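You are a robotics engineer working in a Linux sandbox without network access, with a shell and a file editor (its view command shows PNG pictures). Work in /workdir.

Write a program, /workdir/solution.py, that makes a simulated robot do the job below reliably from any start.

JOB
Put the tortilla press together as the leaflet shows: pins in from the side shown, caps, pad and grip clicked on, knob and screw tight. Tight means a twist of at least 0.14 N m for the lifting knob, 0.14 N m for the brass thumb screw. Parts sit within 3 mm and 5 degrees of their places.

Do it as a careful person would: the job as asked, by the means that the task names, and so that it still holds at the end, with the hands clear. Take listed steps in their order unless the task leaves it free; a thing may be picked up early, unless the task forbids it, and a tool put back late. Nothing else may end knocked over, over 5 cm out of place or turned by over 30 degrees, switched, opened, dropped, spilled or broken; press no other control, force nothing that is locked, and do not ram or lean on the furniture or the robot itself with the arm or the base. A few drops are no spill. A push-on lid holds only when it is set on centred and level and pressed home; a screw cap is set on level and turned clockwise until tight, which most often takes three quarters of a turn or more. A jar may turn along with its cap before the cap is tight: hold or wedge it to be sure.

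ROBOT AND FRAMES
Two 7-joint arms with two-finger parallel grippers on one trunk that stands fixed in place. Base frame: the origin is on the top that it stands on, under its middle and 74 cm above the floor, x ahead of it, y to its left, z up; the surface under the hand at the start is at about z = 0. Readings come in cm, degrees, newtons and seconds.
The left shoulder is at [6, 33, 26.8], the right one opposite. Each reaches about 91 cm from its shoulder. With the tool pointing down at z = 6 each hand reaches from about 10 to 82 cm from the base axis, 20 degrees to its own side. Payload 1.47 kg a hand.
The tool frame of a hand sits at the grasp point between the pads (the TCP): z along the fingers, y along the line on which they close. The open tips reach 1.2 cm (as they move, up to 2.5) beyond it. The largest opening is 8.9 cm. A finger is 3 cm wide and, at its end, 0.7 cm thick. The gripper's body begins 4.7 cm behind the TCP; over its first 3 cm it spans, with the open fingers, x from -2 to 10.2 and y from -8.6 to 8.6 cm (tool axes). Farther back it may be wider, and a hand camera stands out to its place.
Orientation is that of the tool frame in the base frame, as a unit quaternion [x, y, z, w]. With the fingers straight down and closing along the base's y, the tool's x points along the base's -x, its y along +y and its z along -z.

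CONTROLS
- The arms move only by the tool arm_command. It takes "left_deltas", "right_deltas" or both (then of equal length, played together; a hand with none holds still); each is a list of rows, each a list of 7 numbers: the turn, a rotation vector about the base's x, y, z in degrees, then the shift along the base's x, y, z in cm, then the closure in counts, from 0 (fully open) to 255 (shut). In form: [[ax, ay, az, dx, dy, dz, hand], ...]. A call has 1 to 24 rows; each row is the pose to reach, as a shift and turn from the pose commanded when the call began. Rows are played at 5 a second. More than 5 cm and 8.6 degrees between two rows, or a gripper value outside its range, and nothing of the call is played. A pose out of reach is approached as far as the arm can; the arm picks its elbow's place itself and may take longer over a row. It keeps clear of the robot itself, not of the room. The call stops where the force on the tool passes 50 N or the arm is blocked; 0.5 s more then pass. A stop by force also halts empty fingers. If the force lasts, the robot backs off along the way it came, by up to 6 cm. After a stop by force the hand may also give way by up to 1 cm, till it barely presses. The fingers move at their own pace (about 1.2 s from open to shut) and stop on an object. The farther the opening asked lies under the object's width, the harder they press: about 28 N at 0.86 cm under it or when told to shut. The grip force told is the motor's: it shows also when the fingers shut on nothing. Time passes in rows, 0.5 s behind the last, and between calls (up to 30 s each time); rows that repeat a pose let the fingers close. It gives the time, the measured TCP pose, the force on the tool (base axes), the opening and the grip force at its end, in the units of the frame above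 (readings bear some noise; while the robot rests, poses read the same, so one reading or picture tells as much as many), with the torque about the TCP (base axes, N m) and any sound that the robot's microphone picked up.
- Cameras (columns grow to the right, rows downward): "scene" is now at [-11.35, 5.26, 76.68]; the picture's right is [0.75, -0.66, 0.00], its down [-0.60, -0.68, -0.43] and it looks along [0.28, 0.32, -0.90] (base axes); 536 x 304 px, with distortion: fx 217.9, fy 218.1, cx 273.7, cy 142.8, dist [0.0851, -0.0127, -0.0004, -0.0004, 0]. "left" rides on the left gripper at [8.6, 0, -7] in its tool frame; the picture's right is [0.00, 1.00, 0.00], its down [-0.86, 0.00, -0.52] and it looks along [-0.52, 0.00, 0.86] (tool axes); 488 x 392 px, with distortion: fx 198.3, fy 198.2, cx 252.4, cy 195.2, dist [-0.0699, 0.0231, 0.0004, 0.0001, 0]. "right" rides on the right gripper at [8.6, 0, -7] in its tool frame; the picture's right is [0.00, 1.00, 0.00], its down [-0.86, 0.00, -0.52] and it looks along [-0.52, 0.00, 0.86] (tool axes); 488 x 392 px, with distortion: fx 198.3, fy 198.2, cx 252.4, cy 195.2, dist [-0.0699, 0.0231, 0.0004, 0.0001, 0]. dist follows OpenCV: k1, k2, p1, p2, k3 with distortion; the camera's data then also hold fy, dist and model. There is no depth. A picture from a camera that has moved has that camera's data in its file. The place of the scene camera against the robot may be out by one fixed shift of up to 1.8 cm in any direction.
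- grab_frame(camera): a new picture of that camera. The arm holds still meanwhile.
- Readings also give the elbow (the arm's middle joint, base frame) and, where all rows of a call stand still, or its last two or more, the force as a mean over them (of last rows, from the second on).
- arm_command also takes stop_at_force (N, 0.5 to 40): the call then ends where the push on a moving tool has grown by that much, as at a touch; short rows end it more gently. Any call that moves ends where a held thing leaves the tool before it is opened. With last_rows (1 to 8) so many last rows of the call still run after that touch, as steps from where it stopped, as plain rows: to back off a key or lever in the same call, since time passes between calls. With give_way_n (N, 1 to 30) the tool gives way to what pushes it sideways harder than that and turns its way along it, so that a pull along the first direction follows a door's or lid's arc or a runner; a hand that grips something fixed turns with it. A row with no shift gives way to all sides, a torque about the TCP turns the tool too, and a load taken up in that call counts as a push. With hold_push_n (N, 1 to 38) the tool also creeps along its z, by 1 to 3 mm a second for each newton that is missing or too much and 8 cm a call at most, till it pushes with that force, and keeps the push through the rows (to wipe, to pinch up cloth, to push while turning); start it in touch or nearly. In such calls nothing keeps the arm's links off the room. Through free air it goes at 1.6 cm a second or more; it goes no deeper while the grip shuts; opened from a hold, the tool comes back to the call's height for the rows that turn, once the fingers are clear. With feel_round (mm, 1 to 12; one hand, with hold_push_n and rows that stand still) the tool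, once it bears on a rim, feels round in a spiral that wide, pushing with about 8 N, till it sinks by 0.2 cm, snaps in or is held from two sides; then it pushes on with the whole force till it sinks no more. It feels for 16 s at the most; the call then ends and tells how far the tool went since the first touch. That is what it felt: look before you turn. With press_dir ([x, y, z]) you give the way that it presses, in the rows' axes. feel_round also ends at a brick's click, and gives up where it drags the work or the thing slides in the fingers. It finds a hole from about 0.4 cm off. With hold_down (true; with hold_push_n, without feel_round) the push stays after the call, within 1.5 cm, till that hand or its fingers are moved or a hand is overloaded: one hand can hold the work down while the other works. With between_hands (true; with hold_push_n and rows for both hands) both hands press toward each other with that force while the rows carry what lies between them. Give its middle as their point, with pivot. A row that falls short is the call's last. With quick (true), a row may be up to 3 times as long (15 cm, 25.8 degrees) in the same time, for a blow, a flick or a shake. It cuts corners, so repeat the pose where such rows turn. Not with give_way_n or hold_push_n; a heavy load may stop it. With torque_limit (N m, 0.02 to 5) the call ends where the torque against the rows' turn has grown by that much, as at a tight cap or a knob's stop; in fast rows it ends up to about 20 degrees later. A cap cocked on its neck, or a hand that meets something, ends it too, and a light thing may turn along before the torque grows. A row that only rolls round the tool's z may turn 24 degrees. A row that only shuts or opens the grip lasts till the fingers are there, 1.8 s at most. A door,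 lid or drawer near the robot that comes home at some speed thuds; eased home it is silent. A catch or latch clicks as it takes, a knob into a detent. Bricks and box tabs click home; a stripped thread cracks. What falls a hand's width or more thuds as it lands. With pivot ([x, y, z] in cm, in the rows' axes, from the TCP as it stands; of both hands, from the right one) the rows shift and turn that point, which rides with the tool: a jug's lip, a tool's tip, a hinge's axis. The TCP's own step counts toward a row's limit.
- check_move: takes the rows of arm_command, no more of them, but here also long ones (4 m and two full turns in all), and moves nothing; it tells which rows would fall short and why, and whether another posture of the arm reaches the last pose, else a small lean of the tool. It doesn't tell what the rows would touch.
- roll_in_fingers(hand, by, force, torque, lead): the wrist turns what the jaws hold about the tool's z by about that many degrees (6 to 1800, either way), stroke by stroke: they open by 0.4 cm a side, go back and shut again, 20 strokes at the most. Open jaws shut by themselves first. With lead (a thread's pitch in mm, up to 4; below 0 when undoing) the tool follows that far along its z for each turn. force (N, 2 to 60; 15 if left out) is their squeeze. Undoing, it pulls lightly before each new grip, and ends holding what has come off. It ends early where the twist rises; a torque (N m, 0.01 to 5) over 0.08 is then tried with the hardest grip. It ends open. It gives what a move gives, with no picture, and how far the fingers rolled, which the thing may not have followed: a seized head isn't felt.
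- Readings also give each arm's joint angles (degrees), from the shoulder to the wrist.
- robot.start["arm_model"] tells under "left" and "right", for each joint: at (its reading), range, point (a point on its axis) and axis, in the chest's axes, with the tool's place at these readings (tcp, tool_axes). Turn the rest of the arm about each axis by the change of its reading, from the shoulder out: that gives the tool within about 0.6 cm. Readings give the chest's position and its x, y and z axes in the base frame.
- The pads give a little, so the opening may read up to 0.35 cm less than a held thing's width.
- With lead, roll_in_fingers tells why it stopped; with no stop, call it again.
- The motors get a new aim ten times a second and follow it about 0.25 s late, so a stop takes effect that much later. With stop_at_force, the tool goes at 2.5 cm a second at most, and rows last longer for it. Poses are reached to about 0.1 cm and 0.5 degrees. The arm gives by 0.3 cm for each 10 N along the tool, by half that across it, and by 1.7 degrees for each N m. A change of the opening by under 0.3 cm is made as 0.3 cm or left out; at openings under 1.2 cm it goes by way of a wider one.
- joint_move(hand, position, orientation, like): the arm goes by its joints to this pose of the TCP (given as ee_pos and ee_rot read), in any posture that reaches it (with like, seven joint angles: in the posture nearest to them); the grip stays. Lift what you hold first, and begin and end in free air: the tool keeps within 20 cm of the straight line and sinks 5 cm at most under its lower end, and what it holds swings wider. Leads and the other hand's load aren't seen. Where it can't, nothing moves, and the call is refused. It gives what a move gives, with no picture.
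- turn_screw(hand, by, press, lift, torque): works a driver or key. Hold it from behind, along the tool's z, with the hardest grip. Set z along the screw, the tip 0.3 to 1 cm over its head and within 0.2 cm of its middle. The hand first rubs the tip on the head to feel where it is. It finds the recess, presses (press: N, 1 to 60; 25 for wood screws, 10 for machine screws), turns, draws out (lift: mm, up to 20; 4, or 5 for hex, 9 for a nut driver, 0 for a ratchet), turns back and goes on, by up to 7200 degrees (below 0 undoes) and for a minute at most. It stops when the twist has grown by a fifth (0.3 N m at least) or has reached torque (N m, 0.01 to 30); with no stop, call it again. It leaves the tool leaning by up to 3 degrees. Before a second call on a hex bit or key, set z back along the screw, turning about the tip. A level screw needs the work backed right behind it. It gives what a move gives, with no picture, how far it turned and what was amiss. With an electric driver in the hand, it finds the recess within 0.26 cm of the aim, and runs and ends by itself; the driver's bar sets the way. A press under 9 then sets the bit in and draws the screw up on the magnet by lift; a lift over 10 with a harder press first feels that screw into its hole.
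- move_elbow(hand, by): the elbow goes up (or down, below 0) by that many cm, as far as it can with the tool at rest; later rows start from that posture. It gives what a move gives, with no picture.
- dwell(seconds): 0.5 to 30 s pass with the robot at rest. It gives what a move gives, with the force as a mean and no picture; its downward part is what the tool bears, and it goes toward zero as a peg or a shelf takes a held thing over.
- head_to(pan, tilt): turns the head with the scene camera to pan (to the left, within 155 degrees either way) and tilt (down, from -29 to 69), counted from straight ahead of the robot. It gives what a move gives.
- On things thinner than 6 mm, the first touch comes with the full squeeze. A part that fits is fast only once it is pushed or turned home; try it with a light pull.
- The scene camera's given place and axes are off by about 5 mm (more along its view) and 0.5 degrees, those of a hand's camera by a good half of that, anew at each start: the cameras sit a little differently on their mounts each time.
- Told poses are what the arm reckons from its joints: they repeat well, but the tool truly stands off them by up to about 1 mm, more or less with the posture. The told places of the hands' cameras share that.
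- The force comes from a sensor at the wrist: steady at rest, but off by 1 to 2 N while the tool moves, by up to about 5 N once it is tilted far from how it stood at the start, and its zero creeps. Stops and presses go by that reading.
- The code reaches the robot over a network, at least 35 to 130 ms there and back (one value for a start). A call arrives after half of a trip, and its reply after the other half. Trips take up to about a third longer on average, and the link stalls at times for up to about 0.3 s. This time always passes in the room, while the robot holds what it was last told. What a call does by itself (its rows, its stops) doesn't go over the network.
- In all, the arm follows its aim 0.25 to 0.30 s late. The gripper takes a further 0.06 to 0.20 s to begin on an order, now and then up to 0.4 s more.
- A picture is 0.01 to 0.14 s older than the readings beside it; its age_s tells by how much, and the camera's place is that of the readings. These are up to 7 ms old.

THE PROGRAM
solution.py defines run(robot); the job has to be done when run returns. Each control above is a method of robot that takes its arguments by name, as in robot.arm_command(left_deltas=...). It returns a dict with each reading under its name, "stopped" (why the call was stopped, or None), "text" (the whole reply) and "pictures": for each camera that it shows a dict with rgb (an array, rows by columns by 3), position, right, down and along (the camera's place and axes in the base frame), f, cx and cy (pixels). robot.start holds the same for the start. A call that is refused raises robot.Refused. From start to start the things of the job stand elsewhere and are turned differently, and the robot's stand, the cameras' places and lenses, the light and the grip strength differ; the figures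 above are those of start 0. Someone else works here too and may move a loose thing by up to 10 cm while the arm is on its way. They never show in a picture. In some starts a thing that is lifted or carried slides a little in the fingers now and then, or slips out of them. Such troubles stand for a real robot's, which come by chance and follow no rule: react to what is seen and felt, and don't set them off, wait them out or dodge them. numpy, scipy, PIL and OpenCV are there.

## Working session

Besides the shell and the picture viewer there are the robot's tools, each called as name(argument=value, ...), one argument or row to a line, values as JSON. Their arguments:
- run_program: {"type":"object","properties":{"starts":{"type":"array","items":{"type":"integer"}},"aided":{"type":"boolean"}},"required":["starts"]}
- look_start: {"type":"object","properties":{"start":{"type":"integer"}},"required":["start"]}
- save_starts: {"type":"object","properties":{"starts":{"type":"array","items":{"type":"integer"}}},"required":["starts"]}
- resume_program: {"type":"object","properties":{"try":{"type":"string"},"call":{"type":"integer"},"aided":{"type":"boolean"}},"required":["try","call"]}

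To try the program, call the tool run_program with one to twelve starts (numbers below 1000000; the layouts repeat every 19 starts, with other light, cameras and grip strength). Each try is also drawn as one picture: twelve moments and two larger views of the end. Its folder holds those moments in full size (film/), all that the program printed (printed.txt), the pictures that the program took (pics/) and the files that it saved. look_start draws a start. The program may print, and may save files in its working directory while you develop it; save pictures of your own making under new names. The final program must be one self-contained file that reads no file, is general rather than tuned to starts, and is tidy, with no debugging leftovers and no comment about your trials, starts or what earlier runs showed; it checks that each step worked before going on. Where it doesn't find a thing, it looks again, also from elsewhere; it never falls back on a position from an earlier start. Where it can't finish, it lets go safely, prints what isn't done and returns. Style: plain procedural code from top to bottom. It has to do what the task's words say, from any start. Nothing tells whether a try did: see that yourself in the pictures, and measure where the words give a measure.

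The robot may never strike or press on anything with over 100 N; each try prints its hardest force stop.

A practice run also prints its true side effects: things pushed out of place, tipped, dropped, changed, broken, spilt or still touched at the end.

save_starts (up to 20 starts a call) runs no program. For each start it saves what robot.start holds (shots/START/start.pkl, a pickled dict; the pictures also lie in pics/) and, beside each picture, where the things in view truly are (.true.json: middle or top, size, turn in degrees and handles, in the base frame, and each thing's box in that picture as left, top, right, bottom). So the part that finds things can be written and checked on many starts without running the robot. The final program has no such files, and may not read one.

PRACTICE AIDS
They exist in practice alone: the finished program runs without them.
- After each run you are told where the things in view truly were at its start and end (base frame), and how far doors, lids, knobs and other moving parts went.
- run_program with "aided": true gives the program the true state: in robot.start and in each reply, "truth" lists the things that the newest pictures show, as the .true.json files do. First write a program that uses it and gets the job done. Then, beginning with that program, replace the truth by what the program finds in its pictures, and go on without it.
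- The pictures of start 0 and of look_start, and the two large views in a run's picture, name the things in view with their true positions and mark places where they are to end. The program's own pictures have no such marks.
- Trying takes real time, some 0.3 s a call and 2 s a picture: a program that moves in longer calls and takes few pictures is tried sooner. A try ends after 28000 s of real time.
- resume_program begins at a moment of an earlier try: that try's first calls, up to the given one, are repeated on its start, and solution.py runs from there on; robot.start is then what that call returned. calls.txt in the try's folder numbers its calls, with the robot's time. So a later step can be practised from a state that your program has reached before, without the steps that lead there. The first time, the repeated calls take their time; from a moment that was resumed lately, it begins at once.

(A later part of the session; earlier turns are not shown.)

```bash
cd /workdir && cat src/l_steps.py src/m_secure.py src/n_run.py
```

```text
# ---------------------------------------------------------------- taking and placing

# How far from its seat a part has entered, the force that ends its way in, and the sideways offsets to try if it misses.
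ACROSS = [(0, 0), (0.2, 0), (-0.2, 0), (0, 0.2), (0, -0.2)]
ALONG_HINGE = [(x, 0) for x in (0, 0.12, -0.12, 0.25, -0.25, 0.4, -0.4)]
ENTRY = {"liner": (0.0, 3, [(0, 0)]), "plate": (1.3, 3, ALONG_HINGE), "lever": (1.3, 3, ALONG_HINGE),
         "pin": (6.3, 6, [(0, 0), (0.35, 0), (-0.35, 0), (0.7, 0), (0, 0.3), (0, -0.3)]), "cap": (0.1, 6, [(0, 0)]),
         "grip": (5.9, 10, [(0, 0), (0.3, 0), (-0.3, 0), (0, 0.25), (0, -0.25)]),
         "pad": (0.2, 7, ACROSS), "knob": (0.55, 4, ACROSS), "screw": (0.85, 4, [(0, 0)])}


def let_go(hand, opening):
    """Opens the fingers and draws them back."""
    if LOAD:
        WORLD[LOAD["name"]] = load_frame()
        LOAD.clear()
    set_gap(hand, opening)
    move(hand, backed(hand, tool(hand), 3.0), 1.0)


def close_at(hand, goal, name):
    """Lowers the open fingers round a part and shuts them on it."""
    kind = kind_of(name)
    settle(hand, backed(hand, goal, 2.5))
    if push(hand, goal, 6, 0.5) <= 0.27:
        settle(hand, goal)
        set_gap(hand, 0)
    if abs(gap(hand) - WIDTH[kind]) > 0.38:
        why = "did not close on" if CLOSURE[hand] == 255 else "met something on their way to"
        FAILED.append((hand, goal))
        let_go(hand, OPENING[kind])
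        if name not in BEARER:
            forget(name)
        raise Trouble("the fingers %s the %s" % (why, name))


def grasp(name, way):
    """Goes to a loose part, looks where it is now, and shuts the fingers on it. Gives its frame in the tool's axes."""
    hand, start, views = way["hand"], way["start"], []
    travel(hand, lifted(hand, start @ way["grasp"], 8 * Z))
    set_gap(hand, OPENING[kind_of(name)])
    for _ in range(2):
        if views:
            move(hand, backed(hand, start @ way["grasp"], 2.5))
        views.append(look(hand))
        check_loose(name, views)
        T = WORLD[name]
        start = T if kind_of(name) in HANDLES else frame(T[:3, 3], axes_about(T[:3, 2], start[:3, 0]))
        if apart(start, way["start"]) > 1.5:
            raise Trouble("the %s lies otherwise than it seemed" % name)
    close_at(hand, start @ way["grasp"], name)
    held = inverse(tool(hand)) @ start
    centred = inverse(way["grasp"])
    held[:3, :3] = Rotation.align_vectors([Y], [held[:3, :3] @ centred[1, :3]])[0].as_matrix() @ held[:3, :3]
    held[1, 3] -= at(held, way["grasp"][:3, 3])[1]
    return held


def shove(name, places, costs):
    """Shoves a thing over the table to one of some places with the shut fingers. Tells whether there was a way to."""
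    way = way_to_shove(name, places, costs)
    if way:
        hand, start, heavy = way["hand"], way["start"], name == "base"
        travel(hand, lifted(hand, start, 8 * Z))
        set_gap(hand, 0)
        if push(hand, lifted(hand, start, 1.5 * Z), 3, 0.25) > 0.7 or push(hand, shifted(start, -0.4 * Z), 3, 0.25) > 0.7:
            move(hand, backed(hand, tool(hand), 4.0), 1.0)
            give_up(hand, start)
        rise = Z * (tool(hand)[2, 3] + 0.12 - start[2, 3])
        move(hand, shifted(start, rise))
        if push(hand, shifted(way["end"], rise), 32 if heavy else 9) > 2.5:
            FAILED.append((hand, start))
        shift = tool(hand)[:3, 3] - start[:3, 3] - rise
        move(hand, shifted(tool(hand), -0.8 * unit(shift)))
        move(hand, backed(hand, tool(hand), 4.0), 1.0)
        put(name, shifted(WORLD[name], shift - 0.8 * unit(shift)))
        forget(name)
    return bool(way)


def make_room(gain=1.5):
    """Slides the base to where the hands have more room, if there is such a place: by its lugs while it is light."""
    places, costs = roomier_places((0, -8, 8, -16, 16), gain)
    way = best_way("base", WORLD["base"], places, False, costs)
    if ("plate" in BEARER or not way) and shove("base", *roomier_places((0,), gain)) or not way:
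        return
    hand, held = way["hand"], grasp("base", way)
    goal = way["goal"] @ inverse(held)
    move(hand, shifted(tool(hand), 0.25 * Z))
    push(hand, shifted(goal, Z * (tool(hand)[2, 3] - goal[2, 3])), 28, 0.5)
    move(hand, shifted(tool(hand), -0.2 * Z))
    set_gap(hand, OPENING["base"])
    put("base", tool(hand) @ held)
    move(hand, shifted(tool(hand), 6 * Z))
    forget("base")


def free_up(name):
    """Shoves a part that is hard to take to a handier place, or the base away from it. Tells whether there was a way to."""
    if shove(name, *handier_places(name)):
        return True
    on_table = at(WORLD[name], CORNERS[kind_of(name)])[:, 2].min() < BOARD_TOP + 0.5
    beside = within(name, {"base": WORLD["base"]}, 1.75)
    return kind_of(name) in RESTS and on_table and beside and shove("base", *roomier_places((0,), -8.0))


def fetch(name):
    """Takes a part in a way that gets it to its seat, or at least nearer to that."""
    if not seat_is_open(name):
        make_room(0.0)
        raise Trouble("there is no room to fit the %s" % name)
    way = way_to_seat(name, WORLD[name])
    if not way or way["cost"] > 8:
        way = cheapest([way, way_by_table(name, WORLD[name])])
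    overhead = {other: WORLD[other] for other in family("base") if kind_of(other) in ("pin", "cap")}
    if name not in BEARER and (not way or way["cost"] > 21 or within(name, overhead, 0.25)) and free_up(name):
        return
    if not way:
        lose(name, "can't be taken")
    hand, held = way["hand"], grasp(name, way)
    del WORLD[name]
    LOAD.update(name=name, hand=hand, way=way, taken=held, frame=held, misses=0, lay=tool(hand) @ held, cradled=BEARER.pop(name, None))
    if push(hand, lifted(hand, tool(hand), 1.5 * Z), 10, 0.5) > 0.5:
        move(hand, LOAD["lay"] @ inverse(held), 0.5)
        let_go(hand, OPENING[kind_of(name)])
        raise Trouble("the %s is stuck" % name)


def set_down():
    """Puts the held part on the table: where that was planned, else at the handiest free spot, else where it lay."""
    name, hand, way, grasped = LOAD["name"], LOAD["hand"], LOAD["way"], inverse(LOAD["taken"])
    goal = way["goal"]
    if way["fitting"] or LOAD["misses"]:
        choices = [(LOAD["lay"][None], np.array([50.0 if LOAD["cradled"] else 0.0]))]
        choices += [releases(name, point, (rest_of(name, way["start"]),), (0.0, 0.5)) for point in free_spots(name, 6)]
        goals, costs = map(np.concatenate, zip(*choices))
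        costs += placing_strain(name, hand, goals, grasped[None], False)[0] + 0.03 * np.linalg.norm(goals[:, :3, 3] - tool(hand)[:3, 3], axis=1)
        goal = goals[costs.argmin()]
    travel(hand, lifted(hand, goal @ grasped, 4.5 * Z))
    push(hand, goal @ grasped, 4, 0.3)
    let_go(hand, OPENING[kind_of(name)])
    forget(name)
    LAID.add(name)


def line_up(name):
    """Carries the held part to the start of its way in. Gives its frame on the seat."""
    hand, lead_in, views = LOAD["hand"], frame(Z * LEAD_IN[kind_of(name)]), []
    goals = spins(name, seat_of(name))
    costs = placing_strain(name, hand, goals, inverse(LOAD["frame"])[None], True)[0]
    if not np.isfinite(costs.min()):
        LOAD["misses"] = np.inf
        raise Trouble("the %s can't be fitted as it is held" % name)
    spin = inverse(seat_of(name)) @ goals[costs.argmin()]
    planned = start = goals[costs.argmin()] @ lead_in @ inverse(LOAD["frame"])
    if name in ("plate", "lever"):
        travel(hand, hinge_viewpoint(hand, planned, 1 if name == "plate" else -1))
        views.append(look(hand))
    travel(hand, shifted(planned, 3.5 * Z))
    for lowered in (False, True):
        if lowered and push(hand, start, 6, 0.5) > 0.5:
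            move(hand, shifted(start, 3.5 * Z))
            raise Trouble("something is in the way of the %s" % name)
        views.append(look(hand))
        if not lowered:
            check_load(views)
        check_bearer(name, views)
        start = seat_of(name) @ spin @ lead_in @ inverse(LOAD["frame"])
        if apart(start, planned) > 1.2:
            raise Trouble("the %s or its seat has shifted" % name)
    return seat_of(name) @ spin


def deliver(name):
    """Brings the held part onto its seat and lets go of it."""
    kind, hand = kind_of(name), LOAD["hand"]
    goal, (entry, limit, offsets) = line_up(name), ENTRY[kind]

    def pose(back, offset=(0, 0)):
        level = axes_about(goal[:3, 2], Z if abs(goal[2, 2]) < 0.9 else goal[:3, 0])
        return shifted(goal, level @ [*offset, back]) @ inverse(LOAD["frame"])

    for offset in offsets:
        settle(hand, pose(LEAD_IN[kind], offset))
        if push(hand, pose(entry, offset), limit, 0.15) < (0.3 if len(offsets) > 1 else 0.7):
            break
        move(hand, pose(LEAD_IN[kind], offset), 0.5)
    else:
        if name == "grip" and LOAD["misses"] and not LOAD["cradled"]:
            swap_ends()
        raise Trouble("the %s does not go in" % name)
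    if kind in ("plate", "lever", "pin", "grip"):
        home = pose(0.35 if kind == "grip" else -0.1, offset if kind in HANDLES else (0, 0))
        if push(hand, home, limit + (kind != "pin") * 2, 0.2 if kind in HANDLES else 0.4) > {"pin": 4.5, "lever": 0.6}.get(kind, 0.7):
            move(hand, pose(LEAD_IN[kind]), 0.5)
            DONE.discard({"back pin": "plate", "front pin": "lever"}.get(name))
            raise Trouble("the %s stops short of its seat" % name)
    if kind in THREADED:
        move(hand, shifted(load_frame() @ FIRST_TURN @ inverse(LOAD["frame"]), -0.08 * Z))
    let_go(hand, WIDTH[kind] + 1.2)
    WORLD[name], BEARER[name] = WORLD[name] if kind in THREADED else seat_of(name), SEATS[name][0]


# ---------------------------------------------------------------- making the parts fast

def come_to(name, tools, costs, opening, touching):
    """Brings a hand over the handiest of some tool frames, given in the axes of a part's bearer, and looks from there.

    Gives the hand, that frame's index and the views."""
    bearer, maps = SEATS[name][0], obstacles(*touching)
    table = np.array([strain(hand, WORLD[bearer] @ tools, (opening,), maps) + costs for hand in HANDS])
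    if not np.isfinite(table.min()):
        make_room(0.0)
        raise Trouble("there is no room to work on the %s" % name)
    row, index = np.unravel_index(table.argmin(), table.shape)
    hand, before, views = HANDS[row], WORLD[bearer], []
    if name in ("plate", "lever"):
        travel(hand, hinge_viewpoint(hand, before @ tools[index], -1))
        views.append(look(hand))
    travel(hand, shifted(before @ tools[index], 5 * Z))
    set_gap(hand, opening)
    views.append(look(hand))
    check_bearer(name, views)
    if apart(before, WORLD[bearer]) > 1.5:
        raise Trouble("the press has shifted")
    return hand, index, views


def holds_at_seat(name):
    """The fitting grasps of a part on its seat, in its bearer's axes, with what speaks against each."""
    tools, costs = grasps(kind_of(name), True)
    goals = spins(name, SEATS[name][1])
    return (goals[None] @ tools[:, None]).reshape(-1, 4, 4), np.repeat(costs, len(goals))


def out_of_seat(name, views):
    """Finds a part at its seat. Tells how far out it stands along its z."""
    if not on_seat(name, views):
        FAILED.append((views[-1]["camera"], views[-1]["tool"]))
        lose(name, "is not on its seat")
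    return standing_out(name)


def press_till_snap(hand, direction, step):
    """Presses on bit by bit. Tells whether a snap was heard."""
    snaps, start, before = NOW["snaps"], tool(hand)[:3, 3], np.array(NOW[hand + "_force"])
    for _ in range(14):
        stopped = move(hand, shifted(tool(hand), direction * step), step)
        if stopped or NOW["snaps"] > snaps or (before - NOW[hand + "_force"]) @ direction > 30 or (tool(hand)[:3, 3] - start) @ direction > 1.5:
            break
    return NOW["snaps"] > snaps


def check_lying(name):
    """Makes sure that the liner, the plate or the lever lies in its place, and centres it within its hinge's play."""
    hinged = {"plate": "back cap", "lever": "front cap"}.get(name) in DONE
    handles = ("knob", "screw") if hinged and name == "plate" else (name,)
    if len(handles) > 1:
        tools = np.array([SEATS[name][1] @ pointing_down(SEATS[handle][1][:3, 3] + Z * 3.7, yaw, lean) for handle in handles
                          for lean in (0, -15, 15) for yaw in (90, -90)])
        costs = np.zeros(len(tools))
    else:
        tools, costs = holds_at_seat(name)
    hand, index, views = come_to(name, tools, costs, max(OPENING[handle] for handle in handles), handles)
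    if not on_seat(name, views):
        FAILED.append((hand, tool(hand)))
        if not hinged:
            forget(name)
        raise Trouble("the %s is not seen on its seat" % name)
    off = inverse(seat_of(name)) @ WORLD[name]
    amiss = max(np.hypot(*off[:2, 3]), off[2, 3], np.linalg.norm(rotation_between(np.eye(4), off)) / 10)
    if hinged and abs(at(off, (0, 12 * (name == "lever"), 0))[0]) > 0.12:
        close_at(hand, WORLD["base"] @ tools[index], handles[index * len(handles) // len(tools)])
        let_go(hand, gap(hand) + 1.2)
    elif not hinged and amiss > (0.3 if name == "liner" else 0.45):
        del BEARER[name]
        raise Trouble("the %s lies askew" % name)


def push_pin_home(name):
    """Pushes a pin in if it stands out, or if its cap sits on it without having clicked."""
    tools, costs = holds_at_seat(name)
    hand, index, views = come_to(name, tools, costs, OPENING["pin"], (name,))
    out, cap = out_of_seat(name, views), name.replace("pin", "cap")
    if out > 0.17 or BEARER.get(cap) == SEATS[cap][0] and cap not in DONE:
        home = WORLD["base"] @ tools[index]
        close_at(hand, shifted(home, seat_of(name)[:3, 2] * out), name)
        left = push(hand, shifted(home, seat_of(name)[:3, 2] * -0.3), 6, 0.2)
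        let_go(hand, WIDTH["pin"] + 1.2)
        if left > 0.7:
            raise Trouble("the %s does not go home" % name)


def click_cap(name):
    """One finger holds the pin by pressing on its head, while the other squeezes the cap on.

    The fingers shut only as the press eases; the arm gives way sideways, so that their force goes into the cap."""
    pin, tip = name.replace("cap", "pin"), frame((-3.2, SEATS[name][1][1, 3], 4.4), turn(Y, 3))
    tools = np.array([tip @ pointing_down(X * OPEN_GAP / 2, yaw, lean) @ frame(-Z * tip_reach(OPEN_GAP))
                      for lean in (0, -12, 12) for yaw in (90, -90)])
    hand, index, views = come_to(name, tools, np.repeat([0, 1, 1], 2), OPEN_GAP, (name, pin))
    DONE.discard(pin)
    out = out_of_seat(name, views)
    if out_of_seat(pin, views) > 0.45:
        FAILED.append((hand, tool(hand)))
        raise Trouble("the %s has slid back" % pin)
    goal, snaps = shifted(WORLD["base"] @ tools[index], WORLD["base"][:3, 0] * max(0.0, out - 0.45)), NOW["snaps"]
    settle(hand, shifted(goal, 1.2 * Z))
    wanted = NOW[hand + "_force"] + 4 * WORLD["base"][:3, 0]
    if push(hand, goal, 6, 0.2) < 0.8:
        firm = (28, 30, 26)[NOW["troubles"] % 3]
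        for force, closure in [(8, 0), (18, 0), (firm, 0)] + [(firm - less, 255) for less in range(0, 16, 3)] + [(2, 255)]:
            squeezing = closure and NOW["snaps"] == snaps and (force == firm or gap(hand) < 8.5)
            CLOSURE[hand], aside = closure, (NOW[hand + "_force"] - wanted) * [1, 1, 0] * (0.025 if squeezing else 0)
            play(hand, [shifted(tool(hand), aside)] * 7, hold_push_n=force, press_dir=[0, 0, -1])
        set_gap(hand, gap(hand) + 0.8)
    move(hand, shifted(tool(hand), 3 * Z), 1.0)
    if NOW["snaps"] == snaps:
        FAILED.append((hand, goal))
        raise Trouble("the %s has not clicked" % name)
    DONE.add(pin)


def click_pad(name):
    """Presses the pad home with the shut fingers."""
    top = SEATS[name][1][2, 3] + CORNERS[name][:, 2].max()
    tools = np.array([pointing_down((0, 0, top + 0.5), yaw, lean) @ frame(-Z * tip_reach(0)) for lean in (0, -10, 10) for yaw in range(0, 360, 30)])
    hand, index, views = come_to(name, tools, np.repeat([0, 1, 1], 12), 0.0, (name,))
    out_of_seat(name, views)
    goal, snaps = WORLD["plate"] @ tools[index], NOW["snaps"]
    move(hand, shifted(goal, Z))
    push(hand, shifted(goal, -Z), 6, 0.2)
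    clicked = NOW["snaps"] > snaps or press_till_snap(hand, -Z, 0.15)
    move(hand, shifted(goal, 3 * Z))
    if not clicked:
        lose(name, "has not clicked")


def click_grip(name):
    """Takes the grip again and pushes it home; faster at each try, so that the press has no time to slide."""
    tools, costs = holds_at_seat(name)
    hand, index, views = come_to(name, tools, costs, OPENING[name], (name, "lever"))
    along = seat_of(name)[:3, 2]
    close_at(hand, shifted(WORLD["lever"] @ tools[index], along * out_of_seat(name, views)), name)
    start, clicked = tool(hand), press_till_snap(hand, -along, min(0.3 + 0.7 * NOW["troubles"], 2.4))
    move(hand, shifted(tool(hand), 0.25 * along + Z * (start[2, 3] - tool(hand)[2, 3])), 0.5)
    let_go(hand, OPENING[name])
    if not clicked:
        raise Trouble("the grip has not clicked")


def tighten(name):
    """Rolls the knob or the screw down its thread till the twist tells that it is tight."""
    place, run = SEATS[name][1][:3, 3], ENTRY[name][0]
    tools = np.array([pointing_down(place + Z * (3.65 + run), yaw) for yaw in range(0, 360, 15)])
    hand, index, views = come_to(name, tools, 0, WIDTH[name] + 1.3, (name,))
    out = out_of_seat(name, views)
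    goal = frame(middle_of(name, WORLD[name]) * [1, 1, 0] + Z * (seat_of(name)[2, 3] + 3.65 + out), (WORLD["plate"] @ tools[index])[:3, :3])
    close_at(hand, goal, name)
    stopped = None
    for _ in range(4):
        stopped = stopped or call("roll_in_fingers", hand=hand, by=1440, force=15, torque=0.21, lead=1.5 if name == "screw" else 1.0)
    let_go(hand, WIDTH[name] + 1.3)
    views = [look(hand)]
    check_bearer(name, views)
    if out_of_seat(name, views) > 0.3 or "twist" not in (stopped or ""):
        raise Trouble("the %s is not tight" % name)
    if name == "screw":
        DONE.discard("plate")


SECURE = {"liner": check_lying, "plate": check_lying, "lever": check_lying, "pin": push_pin_home, "cap": click_cap,
          "pad": click_pad, "grip": click_grip, "knob": tighten, "screw": tighten}


# ---------------------------------------------------------------- the job

def work_on(name):
    """Does the next thing that is needed to get a part home."""
    if LOAD and (LOAD["name"] != name or LOAD["misses"] > 2 or not LOAD["way"]["fitting"]):
        set_down()
    elif LOST:
        find(next(iter(LOST)))
    elif LOAD:
        deliver(name)
    elif NOW.get("roomy for") != name and BEARER.get(name) != SEATS[name][0]:
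        NOW["roomy for"] = name
        make_room(3.0 if "plate" in BEARER else 1.5)
    elif name not in BEARER and kind_of(name) in RESTS and name not in INSPECTED:
        inspect(name)
    elif BEARER.get(name) != SEATS[name][0]:
        fetch(name)
    else:
        SECURE[kind_of(name)](name)
        put(name, seat_of(name))
        DONE.add(name)


def assemble():
    """Works through the leaflet's steps that are not done. Tells whether all of them are done then."""
    rounds, troubles = dict.fromkeys(SEATS, 0), dict.fromkeys(SEATS, 0)
    while len(DONE) < len(SEATS):
        name = next(name for name in SEATS if name not in DONE)
        if rounds[name] > 70 or troubles[name] > 15:
            return False
        rounds[name] += 1
        NOW["troubles"] = troubles[name]
        try:
            work_on(name)
        except Trouble as trouble:
            print("%s: %s" % (name, trouble))
            troubles[name] += 1
            if LOAD:
                LOAD["misses"] += 1
    return True


def clear_away():
    """Puts down what is still held and takes the hands clear."""
    for action in (lambda: LOAD and set_down(), lambda: LOAD and let_go(LOAD["hand"], OPEN_GAP), lambda: glide(BUSY[0], PARK[BUSY[0]])):
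        try:
            action()
        except Trouble as trouble:
            print(trouble)


def run(robot):
    NOW.update(robot.start, robot=robot, snaps=0, surveys=0)
    LOST.update(dict.fromkeys(("base", "board", "liner", "plate", "pad", "knob", "screw")))
    if assemble():
        DONE.difference_update(("plate", "back pin", "lever", "front pin"))
        assemble()
    clear_away()
    missing = [name for name in SEATS if name not in DONE]
    print("Not done: " + ", ".join(missing) if missing else "The press is put together.")
```

```bash
cd /workdir && cat dev/e71.py dev/e70.py dev/mk.sh dev/x.py dev/sub.py; cat dev/t_136.py; ls runs | tail -30
```

```text
# thread engagement: offsets, tilts and a pull test
import zlib
for _k in ('back pin','back cap','pad','knob'): SEATS.pop(_k)
class _End(BaseException): pass
_deliver0=deliver
def _true(n):
    t=[t for t in NOW.get('truth') or [] if t['name']==TN[n]]
    return t[0] if t else None
def deliver(name):
    if name!='screw': return _deliver0(name)
    hand=LOAD['hand']; goal=line_up(name)
    def pose(back,offset=(0,0),tilt=0):
        level=axes_about(goal[:3,2],goal[:3,0])
        return shifted(goal,level@[*offset,back])@frame((0,0,0),turn(X,tilt))@inverse(LOAD['frame'])
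    F=lambda:np.array(NOW[hand+'_force'])
    def tr():
        look(hand); s,p=_true('screw'),_true('plate')
        if not s or not p: return 'no truth'
        P=flat(0,0,p['yaw']); d=np.array(s['centre'])-np.array(p['centre'])
        return 'screw-seat %s tilt %s plate z %.2f tilt %s'%(P[:3,:3].T@d-[5,-2.2-MIDDLE['plate'][1],0],s.get('tilt'),p['centre'][2],p.get('tilt'))
    plans=[[((.45,0),0),((0,.3),0),((-.2,0),0),((0,0),0)],[((0,-.4),0),((-.3,0),0),((0,.2),0),((0,0),0)],[((0,0),20),((0,0),14),((0,0),8),((0,0),0)]]
    for offset,tilt in plans[_M[0]]:
        settle(hand,pose(1.7,offset,tilt)); f0=F()
        left=push(hand,pose(.85,offset,tilt),4,.15); f1=F(); z1=at(inverse(goal),load_frame()[:3,3])
        move(hand,shifted(frame(load_frame()[:3,3])@flat(0,0,-40)@frame(-load_frame()[:3,3])@tool(hand),-0.08*Z)); f2=F(); t2=tr(); low=tool(hand)
        move(hand,shifted(low,.3*Z)); f3=F()
        move(hand,shifted(low,.6*Z)); f4=F(); t4=tr()
        move(hand,shifted(low,.08*Z)); f5=F()
        move(hand,frame(load_frame()[:3,3])@flat(0,0,60)@frame(-load_frame()[:3,3])@tool(hand)); 
        move(hand,shifted(tool(hand),.6*Z),.3); f6=F()
        print('off',offset,'tilt',tilt,'left %.2f'%left,'z %.2f'%z1[2],'Fz free %.1f in %.1f turned %.1f pull.3 %.1f pull.6 %.1f back %.1f undone %.1f'%tuple(f[2] for f in (f0,f1,f2,f3,f4,f5,f6)),'|',t2,'|',t4[-22:])
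        if f6[2]<f0[2]-1.5: print('still engaged'); move(hand,shifted(tool(hand),-.6*Z),.3); break
    raise _End()
_M=[0]
_run1=run
def run(robot):
    _M[0]=zlib.crc32(robot.start['pictures']['left']['rgb'].tobytes())%3
    try: _run1(robot)
    except _End: print('end')

# fault injection on the back cap; ends when the back cap is home
import zlib
_MODE={}
_check_load0=check_load
def check_load(views):
    if LOAD['name']=='back cap' and not _MODE.get('done'):
        _MODE['done']=True; m=_MODE['m']; hand=LOAD['hand']; print('INJECT',m)
        if m==0:
            swap_ends(); raise Trouble('injected: belief reversed')
        if m==1:
            start=seat_of('back cap')@frame(Z*1.5); here=load_frame()
            move(hand,shifted(tool(hand),start[:3,3]-here[:3,3]+Z*0.1))
            move(hand,shifted(tool(hand),-2.2*Z),.5)
            move(hand,shifted(tool(hand),-1.25*start[:3,2]),.5,stop_at_force=4)
            let_go(hand,2.8); lose('back cap','injected: left beside the base')
        if m==3:
            move(hand,shifted(tool(hand),(seat_of('back cap')@frame(Z*0.7))[:3,3]-load_frame()[:3,3]+Z*2+WORLD['base'][:3,1]*-1.6))
            move(hand,shifted(tool(hand),-4.3*Z),.5,stop_at_force=4)
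            let_go(hand,2.4); lose('back cap','injected: left in the corner')
        if m==2:
            set_gap_raw(hand); lose('back cap','injected: dropped over the hinge')
    return _check_load0(views)
def set_gap_raw(hand):
    CLOSURE[hand]=150; play(hand,[tool(hand)]*6)
_work0=work_on
class _End(BaseException): pass
def work_on(name):
    if name=='pad': raise _End()
    return _work0(name)
_run1=run
def run(robot):
    _MODE['m']=(1,1,2,1,3,3)[zlib.crc32(robot.start['pictures']['left']['rgb'].tobytes())%6]
    try: _run1(robot)
    except _End: print('back cap home')
#!/bin/bash
# mk.sh [experiment.py] : library + logger + experiment -> solution.py
cd /workdir; cat $(ls src/[a-y]_*.py) dev/x.py $1 > solution.py; python3 -c "import ast;ast.parse(open('solution.py').read())"; date


# ======================================================== development logger
import pickle, time, traceback, copy
np.set_printoptions(precision=2, suppress=True, linewidth=200)
TN={'base':'press base','board':'parts board','liner':'press liner','plate':'top plate','pad':'lever pad','knob':'lifting knob','screw':'brass thumb screw','lever':'press lever','grip':'lever grip','pin':'hinge pin','cap':'pin cap'}
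_LOG=open('log.txt','w'); _N=[0]; _VIEWS=[]; _STATES=[]; _DEPTH=[0]
def log(*a):
    print('%4d %6.1f'%(_N[0],NOW.get('clock',0)),'  '*_DEPTH[0]+' '.join(str(x) for x in a),file=_LOG,flush=True)
def ps(T): return '%s x%.1f z%s'%(T[:3,3],heading(T[:3,0]),np.round(T[:3,2],3))
def terr(name,T):
    if T is None: return ''
    k=kind_of(name); ts=[t for t in (NOW.get('truth') or []) if t['name']==TN[k]]
    if not ts: return ''
    m=middle_of(name,T); t=min(ts,key=lambda t:np.linalg.norm(m-t['centre']))
    if k in RESTS: return 'ERR %s tilt %.0f/%s'%(m-t['centre'],angle(T[:3,2],Z),t['tilt'])
    yaw=heading(T[:3,0])
    return 'ERR %s yaw %.1f'%(m-t['centre'],wrap(yaw-t['yaw']))
_STD=('clock','left_','right_','chest','head pan','stops so far','hardest press','left joints allow','right joints allow','stopped','truth'); _HARD=['']
class _Spy:
    def __init__(s,r): s._r=r; s.start=r.start; s.Refused=r.Refused
    def __getattr__(s,n):
        f=getattr(s._r,n)
        def g(**k):
            _N[0]+=1
            try: r=f(**k)
            except s._r.Refused as e:
                log('REFUSED',n,str(e)[:200]); raise
            if n=='grab_frame':
                if 'truth' in r: NOW['truth']=r['truth']
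                return r
            h=k.get('hand') or ('left' if 'left_deltas' in k else 'right')
            ex=[l for l in r['text'].split('\n') if l and not l.startswith(_STD)]
            for l in r['text'].split('\n'):
                if l.startswith('hardest press') and l!=_HARD[0]: _HARD[0]=l; print(l)
                elif 'leant' in l: print(l)
            F=np.array(r[h+'_force'])
            if r['stopped'] or ex or np.linalg.norm(F)>4 or n!='arm_command':
                log('.',n[:5],h[0],r[h+'_ee_pos'],'F',F,'gap',r[h+'_finger_gap'],(r['stopped'] or '')[:70],ex or '','t=%.1f'%r['clock'])
            return r
        return g
def _wrap(fn,before=None,after=None,indent=False):
    f=globals()[fn]
    def g(*a,**k):
        if before: log(before(*a,**k))
        _DEPTH[0]+=indent; t0=time.process_time()
        try: r=f(*a,**k)
        finally: _DEPTH[0]-=indent
        if after:
            s=after(r,*a,**k)
            if s: log(s+(' cpu %.1f'%(time.process_time()-t0) if time.process_time()-t0>1 else ''))
        return r
    globals()[fn]=g
def _state(): return copy.deepcopy(dict(WORLD=WORLD,BEARER=BEARER,MOUNT=MOUNT,LOAD=LOAD,LOST=LOST,DONE=DONE,FAILED=FAILED,BUSY=BUSY,CLOSURE=CLOSURE,INSPECTED=INSPECTED,LAID=LAID,WOOD=WOOD,NOW={k:v for k,v in NOW.items() if k not in ('robot','pictures','arm_model')}))
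def _looked(v,hand):
    _VIEWS.append(dict(call=_N[0],camera=hand,told=v['tool']@MOUNT[hand],focal=v['focal'],centre=v['centre'],dist=v['dist'],tool=v['tool'],gap=v['gap'],joints={h:joints_of(h) for h in HANDS},state=_state()))
    return 'look %s %s'%(hand,ps(tool(hand)))
def _work(name):
    _STATES.append((_N[0],name,_state())); return '== work_on '+name
def _way(w): return w and '%s cost %.1f start-tool %s goal-tool %s'%(w['hand'],w['cost'],ps(w['start']@w['grasp']),ps(w['goal']@w['grasp']))
_wrap('look',after=_looked)
_wrap('work_on',before=_work,indent=True)
_wrap('fit_mount',after=lambda r,v:'mount %s share %.2f'%(r[0][:3,3]-[8.6,0,-7],r[1]))
_wrap('search',after=lambda r,n,*a:'search %s mark %.2f %s %s'%(n,r[0],r[1] is not None and ps(r[1]),terr(n,r[1])))
_wrap('way_to_seat',after=lambda r,n,s:_DEPTH[0]<=2 and 'way_to_seat %s'%_way(r))
_wrap('way_by_table',after=lambda r,n,s:'way_by_table %s'%_way(r),indent=True)
_wrap('roomier_places',after=lambda r,*a:'roomier %s from %s cramp %.1f'%(len(r[0]) and '%s %.1f'%(ps(r[0][0]),r[1][0]),ps(WORLD['base']),cramping(WORLD['base'][None])[0]))
_wrap('way_to_shove',after=lambda r,n,*a:'way_to_shove %s %s'%(n,r and '%s %.1f %s -> %s'%(r['hand'],r['cost'],ps(r['start']),r['end'][:3,3])))
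_wrap('push',after=lambda r,h,g,l,*a:'push left %.2f lim %s at %s'%(r,l,tool(h)[:3,3]))
_wrap('travel',after=lambda r,h,g:'travelled %s %s q%s'%(h,ps(tool(h)),joints_of(h).round(0)))
_wrap('out_of_seat',after=lambda r,n,*a:'out_of_seat %s %.2f'%(n,r))
_wrap('close_at',after=lambda r,h,g,n:'closed on %s gap %.2f at %s'%(n,gap(h),ps(tool(h))))
_wrap('let_go',after=lambda r,h,o:'let go')
_LAST={}
_fit=fit
def fit(name,T,views,*a,**k):
    r=_fit(name,T,views,*a,**k); _LAST.setdefault('shares',[]).append(r[1]); return r
_judged=judged
def judged(*a,**k):
    r=_judged(*a,**k); _LAST.setdefault('marks',[]).append(r[0]); return r
def _clear(f):
    def g(*a,**k):
        _LAST.clear(); return f(*a,**k)
    return g
for _n in ('refit','check_loose','check_load'): globals()[_n]=_clear(globals()[_n])
_wrap('refit',after=lambda r,n,v,*a,**k:'refit %s %s share %.2f col %.2f %s %s'%(n,r,max(_LAST['shares']),colour_match(n,WORLD[n],v),ps(WORLD[n]),terr(n,WORLD[n])))
_wrap('check_loose',after=lambda r,n,v:'loose %s mark %.2f %s %s'%(n,max(_LAST['marks']),ps(WORLD[n]),terr(n,WORLD[n])))
_wrap('check_load',after=lambda r,v:'load share %.2f n%d moved %s turned %s %s'%(max(_LAST['shares']),len(_LAST['shares']),middle_of(LOAD['name'],LOAD['frame'])-middle_of(LOAD['name'],LOAD['taken']),rotation_between(LOAD['taken'],LOAD['frame']).round(1),terr(LOAD['name'],load_frame()))+' TAKEN '+terr(LOAD['name'],tool(LOAD['hand'])@LOAD['taken'])+' s0 %.2f'%_LAST['shares'][0])
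_wrap('lose',before=lambda n,w:'LOSE %s %s marks %s'%(n,w,np.round(max(_LAST.get('marks',[0])),2)))
for _n in ('find','fetch','deliver','set_down','make_room','clear_away'): _wrap(_n,before=lambda *a,_n=_n:_n+' '+' '.join(map(str,a)),indent=True)
_print=print
def print(*a,**k):
    if 'file' not in k: log('PRINT',*a); _print('[%d %.0f]'%(_N[0],NOW.get('clock',0)),*a)
    else: _print(*a,**k)
_run=run
def run(robot):
    try: _run(_Spy(robot))
    except Exception:
        print(traceback.format_exc()[-1200:])
    finally:
        pickle.dump(dict(views=_VIEWS,states=_STATES,ROOM={k:(v.astype(np.float16) if v.dtype.kind=='f' else v) for k,v in ROOM.items()}),open('log.pkl','wb'))
        print('cpu %.0f'%time.process_time())
import glob
def sub(a,b):
    hits=[f for f in glob.glob('/workdir/src/*.py') if a in open(f).read()]
    assert len(hits)==1 and open(hits[0]).read().count(a)==1,(a,hits)
    s=open(hits[0]).read(); open(hits[0],'w').write(s.replace(a,b))
exec(open('/workdir/dev/ul.py').read())
U=Plain('059_start136')
NOW['troubles']=2
WORLD['base']=flat(31.9,35.1,-92); WORLD['board']=flat(36.1,13.4,-93)
for n in ('liner','plate','back pin','back cap','pad','knob'):
    WORLD[n]=seat_of(n); BEARER[n]=SEATS[n][0]; DONE.add(n)
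for n in ('lever','grip','front pin','front cap'):
    WORLD[n]=WORLD['board']@CRADLES[n]; BEARER[n]='board'
for h in HANDS:
    for v in U.cal[h]: colours(v)
views=[U.view(c,2.0) for c in (401,405,407)]
print(refit('base',views),ps(WORLD['base']))
true=resting('screw',(28.4,27.1),0,180)
for v in views:
    print('colour',colour_match('screw',true,[v]),judged('screw',true,[v])[0])
print(judged('screw',true,views))
allowed=np.linalg.norm(GRID-[29.5,30.2],axis=-1)<16
print(likely_places('screw',views,allowed,3))
r=search('screw',views,allowed); print(r[0], r[1] is not None and ps(r[1]))
ims=[]
for v in views:
    ims.append(crop(overlay(v,[('screw',true),'base','liner'],4),v,middle_of('screw',true),50,4))
for v in views:
    g=cv2.cvtColor((colours(v)['gold']*255).astype(np.uint8),cv2.COLOR_GRAY2BGR)
    ims.append(crop(cv2.resize(g,None,fx=4,fy=4),v,middle_of('screw',true),50,4))
grid(ims,3,'/workdir/v/a.png')
hid=screens('screw',true)
ims=[]
for v in views:
    m=covered(v,hid,np.eye(4)); own=covered(v,PLAIN['screw'],true); ins=grown(1-own,1)==0
    im=np.dstack([m*120,colours(v)['gold']*255,ins*200]).astype(np.uint8)
    ims.append(crop(cv2.resize(im,None,fx=6,fy=6,interpolation=cv2.INTER_NEAREST),v,middle_of('screw',true),35,6))
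    print(colour_match('screw',true,[v],hid))
grid(ims,3,'/workdir/v/a.png')
_j=judged
def judged(*a,**k):
    r=_j(*a,**k); print('  from',ps(a[1]),'->',ps(r[1]),'%.2f'%r[0]); return r
print(best_rest('screw',np.r_[28.25,26.75,1.6],0,views)[0])
floors = heights({other: T for other, T in all_but('screw').items() if other in ("base", "board", "liner", "plate")})
print(np.median(floors[np.linalg.norm(GRID - [28.25,26.75], axis=-1) < 1]))
057_start126
057_start127
058_start116
058_start118
058_start120
058_start121
058_start122
058_start124
058_start125
058_start127
059_start128
059_start129
059_start130
059_start131
059_start132
059_start133
059_start134
059_start135
059_start136
059_start137
059_start138
059_start139
061_start128
061_start129
061_start130
061_start131
061_start132
061_start133
061_start136
061_start137
```

```bash
cd /workdir && for d in runs/061_*; do echo == $d; cat $d/printed.txt | head -40; done; cat dev/rl.py dev/ul.py
```

```text
== runs/061_start128
[110 195] off (0, -0.4) tilt 0 left 0.16 z 1.01 Fz free -0.9 in -0.2 turned 3.3 pull.3 -0.5 pull.6 -0.6 back -0.7 undone -1.2 | screw-seat [0.11 0.46 1.7 ] tilt 0 plate z 4.00 tilt 0 |  0 plate z 4.00 tilt 0
[121 209] off (-0.3, 0) tilt 0 left 0.15 z 1.01 Fz free -1.0 in -0.2 turned 3.2 pull.3 -0.6 pull.6 -0.6 back -0.4 undone -1.3 | screw-seat [ 0.28 -0.01  1.7 ] tilt 0 plate z 4.00 tilt 0 |  1 plate z 4.00 tilt 0
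[132 223] off (0, 0.2) tilt 0 left 0.17 z 1.03 Fz free -0.9 in 0.1 turned 1.1 pull.3 -0.5 pull.6 -0.6 back -0.7 undone -1.0 | screw-seat [ 0.01 -0.03  1.6 ] tilt 1 plate z 4.00 tilt 0 |  1 plate z 4.00 tilt 0
[144 238] off (0, 0) tilt 0 left 0.06 z 0.82 Fz free -1.0 in -1.0 turned 0.1 pull.3 -3.8 pull.6 -3.8 back -2.4 undone -1.2 | screw-seat [0.03 0.07 1.4 ] tilt 0 plate z 4.00 tilt 0 |  2 plate z 4.30 tilt 2
[144 238] cpu 39
[144 238] end
== runs/061_start129
[122 219] off (0, 0) tilt 20 left 0.05 z 0.89 Fz free -0.6 in -0.1 turned 0.4 pull.3 -0.7 pull.6 -0.5 back -0.5 undone -0.9 | screw-seat [ 0.4 -0.2  1.4] tilt 19 plate z 4.00 tilt 0 | 19 plate z 4.00 tilt 0
[132 232] off (0, 0) tilt 14 left 0.02 z 0.86 Fz free -0.5 in -0.1 turned 2.7 pull.3 -0.6 pull.6 -0.6 back -0.5 undone -0.8 | screw-seat [ 0.2 -0.1  1.4] tilt 14 plate z 4.00 tilt 0 | 14 plate z 4.00 tilt 0
[143 246] off (0, 0) tilt 8 left 0.13 z 0.96 Fz free -0.4 in 2.2 turned 0.1 pull.3 -0.7 pull.6 -0.7 back 0.3 undone -3.4 | screw-seat [ 0.13 -0.1   1.4 ] tilt 7 plate z 4.00 tilt 0 |  7 plate z 4.00 tilt 0
[143 246] still engaged
[144 248] cpu 46
[144 248] end
== runs/061_start130
[131 229] off (0.45, 0) tilt 0 left 0.23 z 1.08 Fz free -0.5 in 0.5 turned 2.7 pull.3 -0.8 pull.6 -0.4 back -0.6 undone -0.4 | screw-seat [ 0.03 -0.37  1.7 ] tilt 1 plate z 4.00 tilt 0 |  1 plate z 4.00 tilt 0
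[142 243] off (0, 0.3) tilt 0 left 0.24 z 1.09 Fz free -1.1 in 0.3 turned 2.5 pull.3 -0.8 pull.6 -0.8 back -0.6 undone -0.7 | screw-seat [0.36 0.01 1.7 ] tilt 1 plate z 4.00 tilt 0 |  1 plate z 4.00 tilt 0
[153 257] off (-0.2, 0) tilt 0 left 0.20 z 1.05 Fz free -0.7 in 0.2 turned -0.7 pull.3 -0.6 pull.6 -0.8 back -0.5 undone -0.8 | screw-seat [-0.01 -0.05  1.6 ] tilt 0 plate z 4.00 tilt 0 |  0 plate z 4.00 tilt 0
[163 270] off (0, 0) tilt 0 left 0.04 z 0.81 Fz free -0.7 in -0.7 turned -0.3 pull.3 -5.4 pull.6 -5.8 back -5.5 undone -0.9 | screw-seat [-0.05 -0.06  1.4 ] tilt 0 plate z 4.00 tilt 0 |  0 plate z 4.50 tilt 0
[163 270] cpu 46
[163 270] end
== runs/061_start131
[124 222] off (0, 0) tilt 20 left 0.10 z 0.85 Fz free 0.2 in 0.5 turned 1.4 pull.3 0.0 pull.6 -0.1 back 0.1 undone -0.3 | screw-seat [ 0.22 -0.2   1.4 ] tilt 21 plate z 4.00 tilt 0 | 21 plate z 4.00 tilt 0
[136 240] off (0, 0) tilt 14 left 0.21 z 1.05 Fz free 0.0 in 0.9 turned 4.2 pull.3 0.2 pull.6 0.4 back 0.3 undone -0.2 | screw-seat [ 0.13 -0.22  1.6 ] tilt 15 plate z 4.00 tilt 0 | 15 plate z 4.00 tilt 0
[147 255] off (0, 0) tilt 8 left 0.14 z 0.98 Fz free 0.0 in 0.6 turned 1.1 pull.3 0.3 pull.6 0.1 back 4.1 undone -0.2 | screw-seat [ 0.   -0.02  1.5 ] tilt 6 plate z 4.00 tilt 0 |  6 plate z 4.00 tilt 0
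[160 271] off (0, 0) tilt 0 left 0.18 z 1.03 Fz free -0.1 in 1.0 turned 4.8 pull.3 0.1 pull.6 0.2 back 0.5 undone -0.4 | screw-seat [-0.14  0.16  1.7 ] tilt 2 plate z 4.00 tilt 0 |  2 plate z 4.00 tilt 0
[160 271] cpu 45
[160 271] end
== runs/061_start132
[123 219] off (0, -0.4) tilt 0 left 0.18 z 1.03 Fz free -0.9 in 0.1 turned 2.4 pull.3 -0.8 pull.6 -0.6 back -0.8 undone -0.6 | screw-seat [ 0.45 -0.02  1.7 ] tilt 0 plate z 4.00 tilt 0 |  0 plate z 4.00 tilt 0
[134 233] off (-0.3, 0) tilt 0 left 0.18 z 1.03 Fz free -0.6 in 0.3 turned 2.4 pull.3 -0.9 pull.6 -1.0 back -0.5 undone -0.7 | screw-seat [-0.1  -0.21  1.7 ] tilt 0 plate z 4.00 tilt 0 |  0 plate z 4.00 tilt 0
[147 250] off (0, 0.2) tilt 0 left 0.21 z 1.05 Fz free -1.0 in 0.4 turned 2.5 pull.3 -0.9 pull.6 -0.6 back -0.6 undone -0.9 | screw-seat [-0.14  0.11  1.7 ] tilt 0 plate z 4.00 tilt 0 |  0 plate z 4.00 tilt 0
[157 264] off (0, 0) tilt 0 left 0.05 z 0.84 Fz free -0.4 in -0.4 turned -0.6 pull.3 -5.0 pull.6 -5.1 back -3.5 undone -0.4 | screw-seat [0.06 0.06 1.4 ] tilt 0 plate z 4.00 tilt 0 |  1 plate z 4.50 tilt 1
[157 264] cpu 45
[157 264] end
== runs/061_start133
[90 159] screw: the screw has slipped out of the fingers
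[131 221] off (0, 0) tilt 20 left 0.08 z 0.92 Fz free -1.4 in 0.4 turned -0.9 pull.3 -1.2 pull.6 -1.7 back -0.8 undone -1.1 | screw-seat [ 0.33 -0.02  1.4 ] tilt 19 plate z 4.00 tilt 0 | 19 plate z 4.00 tilt 0
[142 234] off (0, 0) tilt 14 left 0.15 z 0.99 Fz free -0.8 in 0.0 turned 2.7 pull.3 -1.0 pull.6 -1.1 back -0.9 undone -0.7 | screw-seat [ 0.17 -0.02  1.6 ] tilt 13 plate z 4.00 tilt 0 | 13 plate z 4.00 tilt 0
[152 246] off (0, 0) tilt 8 left 0.09 z 0.92 Fz free -1.1 in -1.9 turned -1.0 pull.3 -1.3 pull.6 -1.3 back -0.5 undone -1.3 | screw-seat [-0.03 -0.02  1.6 ] tilt 7 plate z 4.00 tilt 0 |  7 plate z 4.00 tilt 0
[164 261] off (0, 0) tilt 0 left 0.21 z 1.06 Fz free -0.9 in 0.0 turned 2.8 pull.3 -1.0 pull.6 -1.2 back -0.8 undone -0.7 | screw-seat [-0.3 -0.1  1.7] tilt 2 plate z 4.00 tilt 0 |  1 plate z 4.00 tilt 0
[164 261] cpu 45
[164 261] end
== runs/061_start136
[106 190] off (0, -0.4) tilt 0 left 0.33 z 1.17 Fz free -0.4 in 3.8 turned 4.8 pull.3 2.5 pull.6 -0.6 back -0.6 undone -0.5 | screw-seat [-0.05 -0.43  1.7 ] tilt 1 plate z 4.00 tilt 0 |  0 plate z 4.00 tilt 0
[116 203] off (-0.3, 0) tilt 0 left 0.32 z 1.16 Fz free -0.4 in 3.0 turned 3.3 pull.3 0.8 pull.6 -0.6 back -0.4 undone -0.2 | screw-seat [-0.37  0.05  1.7 ] tilt 0 plate z 4.00 tilt 0 |  0 plate z 4.00 tilt 0
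[126 217] off (0, 0.2) tilt 0 left 0.33 z 1.17 Fz free -0.3 in 3.0 turned 4.3 pull.3 1.2 pull.6 -0.5 back -0.4 undone -0.4 | screw-seat [0.02 0.27 1.7 ] tilt 0 plate z 4.00 tilt 0 |  0 plate z 4.00 tilt 0
[138 231] off (0, 0) tilt 0 left 0.04 z 0.87 Fz free -0.7 in 0.2 turned 2.4 pull.3 -3.1 pull.6 -3.9 back -2.9 undone -0.7 | screw-seat [-0.07  0.06  1.4 ] tilt 0 plate z 4.00 tilt 0 |  3 plate z 4.30 tilt 3
[138 231] cpu 42
[138 231] end
== runs/061_start137
[131 234] off (0, -0.4) tilt 0 left 0.25 z 1.09 Fz free -0.3 in 0.8 turned 4.3 pull.3 -0.5 pull.6 -0.4 back -0.4 undone -0.4 | screw-seat [0.38 0.28 1.7 ] tilt 0 plate z 4.00 tilt 0 |  0 plate z 4.00 tilt 0
[142 248] off (-0.3, 0) tilt 0 left 0.25 z 1.09 Fz free -0.5 in 0.5 turned 2.9 pull.3 -0.3 pull.6 -0.5 back -0.3 undone -0.4 | screw-seat [ 0.17 -0.27  1.7 ] tilt 0 plate z 4.00 tilt 0 |  0 plate z 4.00 tilt 0
[153 261] off (0, 0.2) tilt 0 left 0.23 z 1.07 Fz free -0.5 in 0.6 turned 2.6 pull.3 -0.5 pull.6 -0.4 back -0.3 undone -0.6 | screw-seat [-0.07 -0.11  1.7 ] tilt 0 plate z 4.00 tilt 0 |  0 plate z 4.00 tilt 0
[163 274] off (0, 0) tilt 0 left 0.09 z 0.77 Fz free -0.5 in 0.2 turned 0.4 pull.3 -4.5 pull.6 -5.0 back -2.9 undone -0.6 | screw-seat [-0.08 -0.01  1.4 ] tilt 0 plate z 4.00 tilt 0 |  2 plate z 4.30 tilt 2
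[163 274] cpu 46
[163 274] end
"""Offline access to the views of a logged run: R=Run('026_start1'); v=R.view(191) restores the state and gives the view."""
import pickle,glob,sys,time,copy,os
for f in sorted(glob.glob('/workdir/src/[a-y]_*.py')): exec(open(f).read())
np.set_printoptions(precision=2, suppress=True, linewidth=200)
TN={'base':'press base','board':'parts board','liner':'press liner','plate':'top plate','pad':'lever pad','knob':'lifting knob','screw':'brass thumb screw','lever':'press lever','grip':'lever grip','pin':'hinge pin','cap':'pin cap'}
def ps(T): return '%s x%.1f z%s'%(T[:3,3],heading(T[:3,0]),np.round(T[:3,2],3))
def terr(name,T):
    if T is None: return ''
    k=kind_of(name); ts=[t for t in (NOW.get('truth') or []) if t['name']==TN[k]]
    if not ts: return ''
    m=middle_of(name,T); t=min(ts,key=lambda t:np.linalg.norm(m-t['centre']))
    if k in RESTS: return 'ERR %s tilt %.0f/%s'%(m-t['centre'],angle(T[:3,2],Z),t['tilt'])
    return 'ERR %s yaw %.1f'%(m-t['centre'],wrap(heading(T[:3,0])-t['yaw']))
def restore(st):
    st=copy.deepcopy(st)
    for T in st['WORLD'].values(): T[:3,:3]=Rotation.from_matrix(T[:3,:3]).as_matrix()
    for k,v in st.items():
        g=globals()[k]
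        if isinstance(g,list): g[:]=v
        else: g.clear(); g.update(v)
class Run:
    def __init__(s,name):
        s.dir='/workdir/runs/'+name; d=pickle.load(open(s.dir+'/log.pkl','rb'))
        s.views={v['call']:v for v in d['views']}; s.files=dict(zip(s.views,sorted((f for f in glob.glob(s.dir+'/pics/*.png') if not os.path.basename(f).startswith('000')),key=lambda f:int(os.path.basename(f).split('_')[0])))); s.states=d['states']
        s.room={k:(v.astype(np.float32) if v.dtype.kind=='f' else v) for k,v in d['ROOM'].items()}; ROOM.update(s.room)
        s.mount=None; m={}
        for h in HANDS:
            cs=[c for c in sorted(s.views) if s.views[c]['camera']==h][:3]
            if len(cs)==3:
                v0=s.views[cs[0]]; MOUNT[h]=inverse(v0['tool'])@v0['told']; m[h]=fit_mount([s.view(c,False) for c in cs])[0]
        s.mount=m; MOUNT.update(m)
    def state(s,call):
        ROOM.update(s.room); restore([st for st in s.states if st[0]<=call][-1][2]); MOUNT.update(s.mount)
    def view(s,call,state=True):
        m=s.views[call]; st=m['state']
        if state: ROOM.update(s.room); restore(st); MOUNT.update(s.mount)
        rgb=cv2.imread(s.files[call])[:,:,::-1].copy()
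        L=st['LOAD']; loads=[(shape_of(L['name']),m['tool']@L['frame'])] if L else []
        pic=dict(rgb=rgb,position=m['told'][:3,3],right=m['told'][:3,0],down=m['told'][:3,1],along=m['told'][:3,2],f=m['focal'][0],fy=m['focal'][1],cx=m['centre'][0],cy=m['centre'][1],dist=m['dist'])
        return make_view(pic,m['camera'],m['tool'],m['gap'],robot_shapes(m['joints'],m['camera']),loads)
def overlay(v,things,sc=2,held=()):
    """things: names in WORLD or (name,T)"""
    im=cv2.resize(v['rgb'][:,:,::-1],None,fx=sc,fy=sc,interpolation=cv2.INTER_CUBIC)
    for th in things:
        n,T=(th,WORLD[th]) if isinstance(th,str) else th
        isload=LOAD and LOAD['name']==n
        p,uv,nr=seen_edges(v,shape_of(n),T,[] if isload else (neighbours(n,T) if n in WORLD else [])+v['loads'])
        if len(p)<2: continue
        off,st=edge_offsets(v,uv,nr,1.5); ok=(abs(off)<1.1)&(st>4)
        for u,o in zip(uv,ok): cv2.circle(im,tuple(int(round(x*16)) for x in (u+.5)*sc-.5),12,(0,255,0) if o else (255,0,255),-1,cv2.LINE_AA,4)
    return im
def grid(ims,cols,out):
    H=max(i.shape[0] for i in ims);W=max(i.shape[1] for i in ims)
    ims=[cv2.copyMakeBorder(i,0,H-i.shape[0],0,W-i.shape[1],0) for i in ims]
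    while len(ims)%cols: ims.append(ims[0]*0)
    cv2.imwrite(out,np.vstack([np.hstack(ims[i:i+cols]) for i in range(0,len(ims),cols)]))
def crop(im,v,point,half,sc):
    u=project(v,[point])[0]*sc; x,y=int(u[0]),int(u[1]); h=int(half*sc)
    im=cv2.copyMakeBorder(im,h,h,h,h,0); x=min(max(x,0),im.shape[1]-2*h); y=min(max(y,0),im.shape[0]-2*h)
    return im[y:y+2*h,x:x+2*h]
def checks(R):
    """(part name, view calls) of each check_bearer in the log"""
    out=[];cur=[];name=None;skip=False
    for l in open(R.dir+'/log.txt'):
        w=l.split()
        if len(w)<4 or not w[0].isdigit(): continue
        if w[2]=='==': name=' '.join(w[4:]); cur=[]; skip=False
        elif w[2] in ('find','fetch'): skip=True
        elif w[2]=='look': cur.append(int(w[0]))
        elif w[2]=='closed': cur=[]
        elif w[2:4]==['refit','base'] and not skip and cur: out.append((name,list(cur),w[4]=='True'))
    return out
def true_frame(name):
    t=[t for t in NOW.get('truth') or [] if t['name']==TN[kind_of(name)]]
    if not t: return None
    T=flat(0,0,t[0]['yaw']); T[:2,3]=np.array(t[0]['centre'][:2])-at(T,MIDDLE[name])[:2]; return T
"""Views of an unlogged run: U=Plain('055_start117'); U.view(510,gap). Needs shots/START/start.pkl."""
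exec(open('/workdir/dev/rl.py').read())
import json
class Plain:
    def __init__(s,name):
        s.dir='/workdir/runs/'+name; st=pickle.load(open('/workdir/shots/%s/start.pkl'%name.split('start')[1],'rb'))
        s.rot,s.shift={},{}
        for h in HANDS:
            T=frame(st[h+'_ee_pos'],Rotation.from_quat(st[h+'_ee_rot']).as_matrix()); p=st['pictures'][h]
            s.rot[h]=T[:3,:3].T@Rotation.from_matrix(np.column_stack([p['right'],p['down'],p['along']])).as_matrix()
            s.shift[h]=np.array(p['position'])-at(T,[8.6,0,-7])
        s.files={int(os.path.basename(f).split('_')[0]):f for f in glob.glob(s.dir+'/pics/*.png') if not os.path.basename(f).startswith('000')}
        MOUNT.clear(); s.cal={}
        for h in HANDS:
            cs=[c for c in sorted(s.files) if h in s.files[c]][:3]
            s.cal[h]=[s.view(c,g) for c,g in zip(cs,(8.88,5.0,2.0))]; told=MOUNT[h]
            MOUNT[h],sh=fit_mount(s.cal[h]); print(h,'told',told[:3,3]-[8.6,0,-7],'fit',MOUNT[h][:3,3]-[8.6,0,-7],rotation_between(told,MOUNT[h]),'share %.2f'%sh)
    def view(s,c,gap,loads=()):
        f=s.files[c]; h='left' if 'left' in f else 'right'; p=json.load(open(f[:-4]+'.json')); p['rgb']=cv2.imread(f)[:,:,::-1].copy()
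        R=Rotation.from_matrix(np.column_stack([p['right'],p['down'],p['along']])).as_matrix()@s.rot[h].T
        T=frame(np.array(p['position'])-s.shift[h]-R@[8.6,0,-7],R)
        return make_view(p,h,T,gap,[],list(loads))
```

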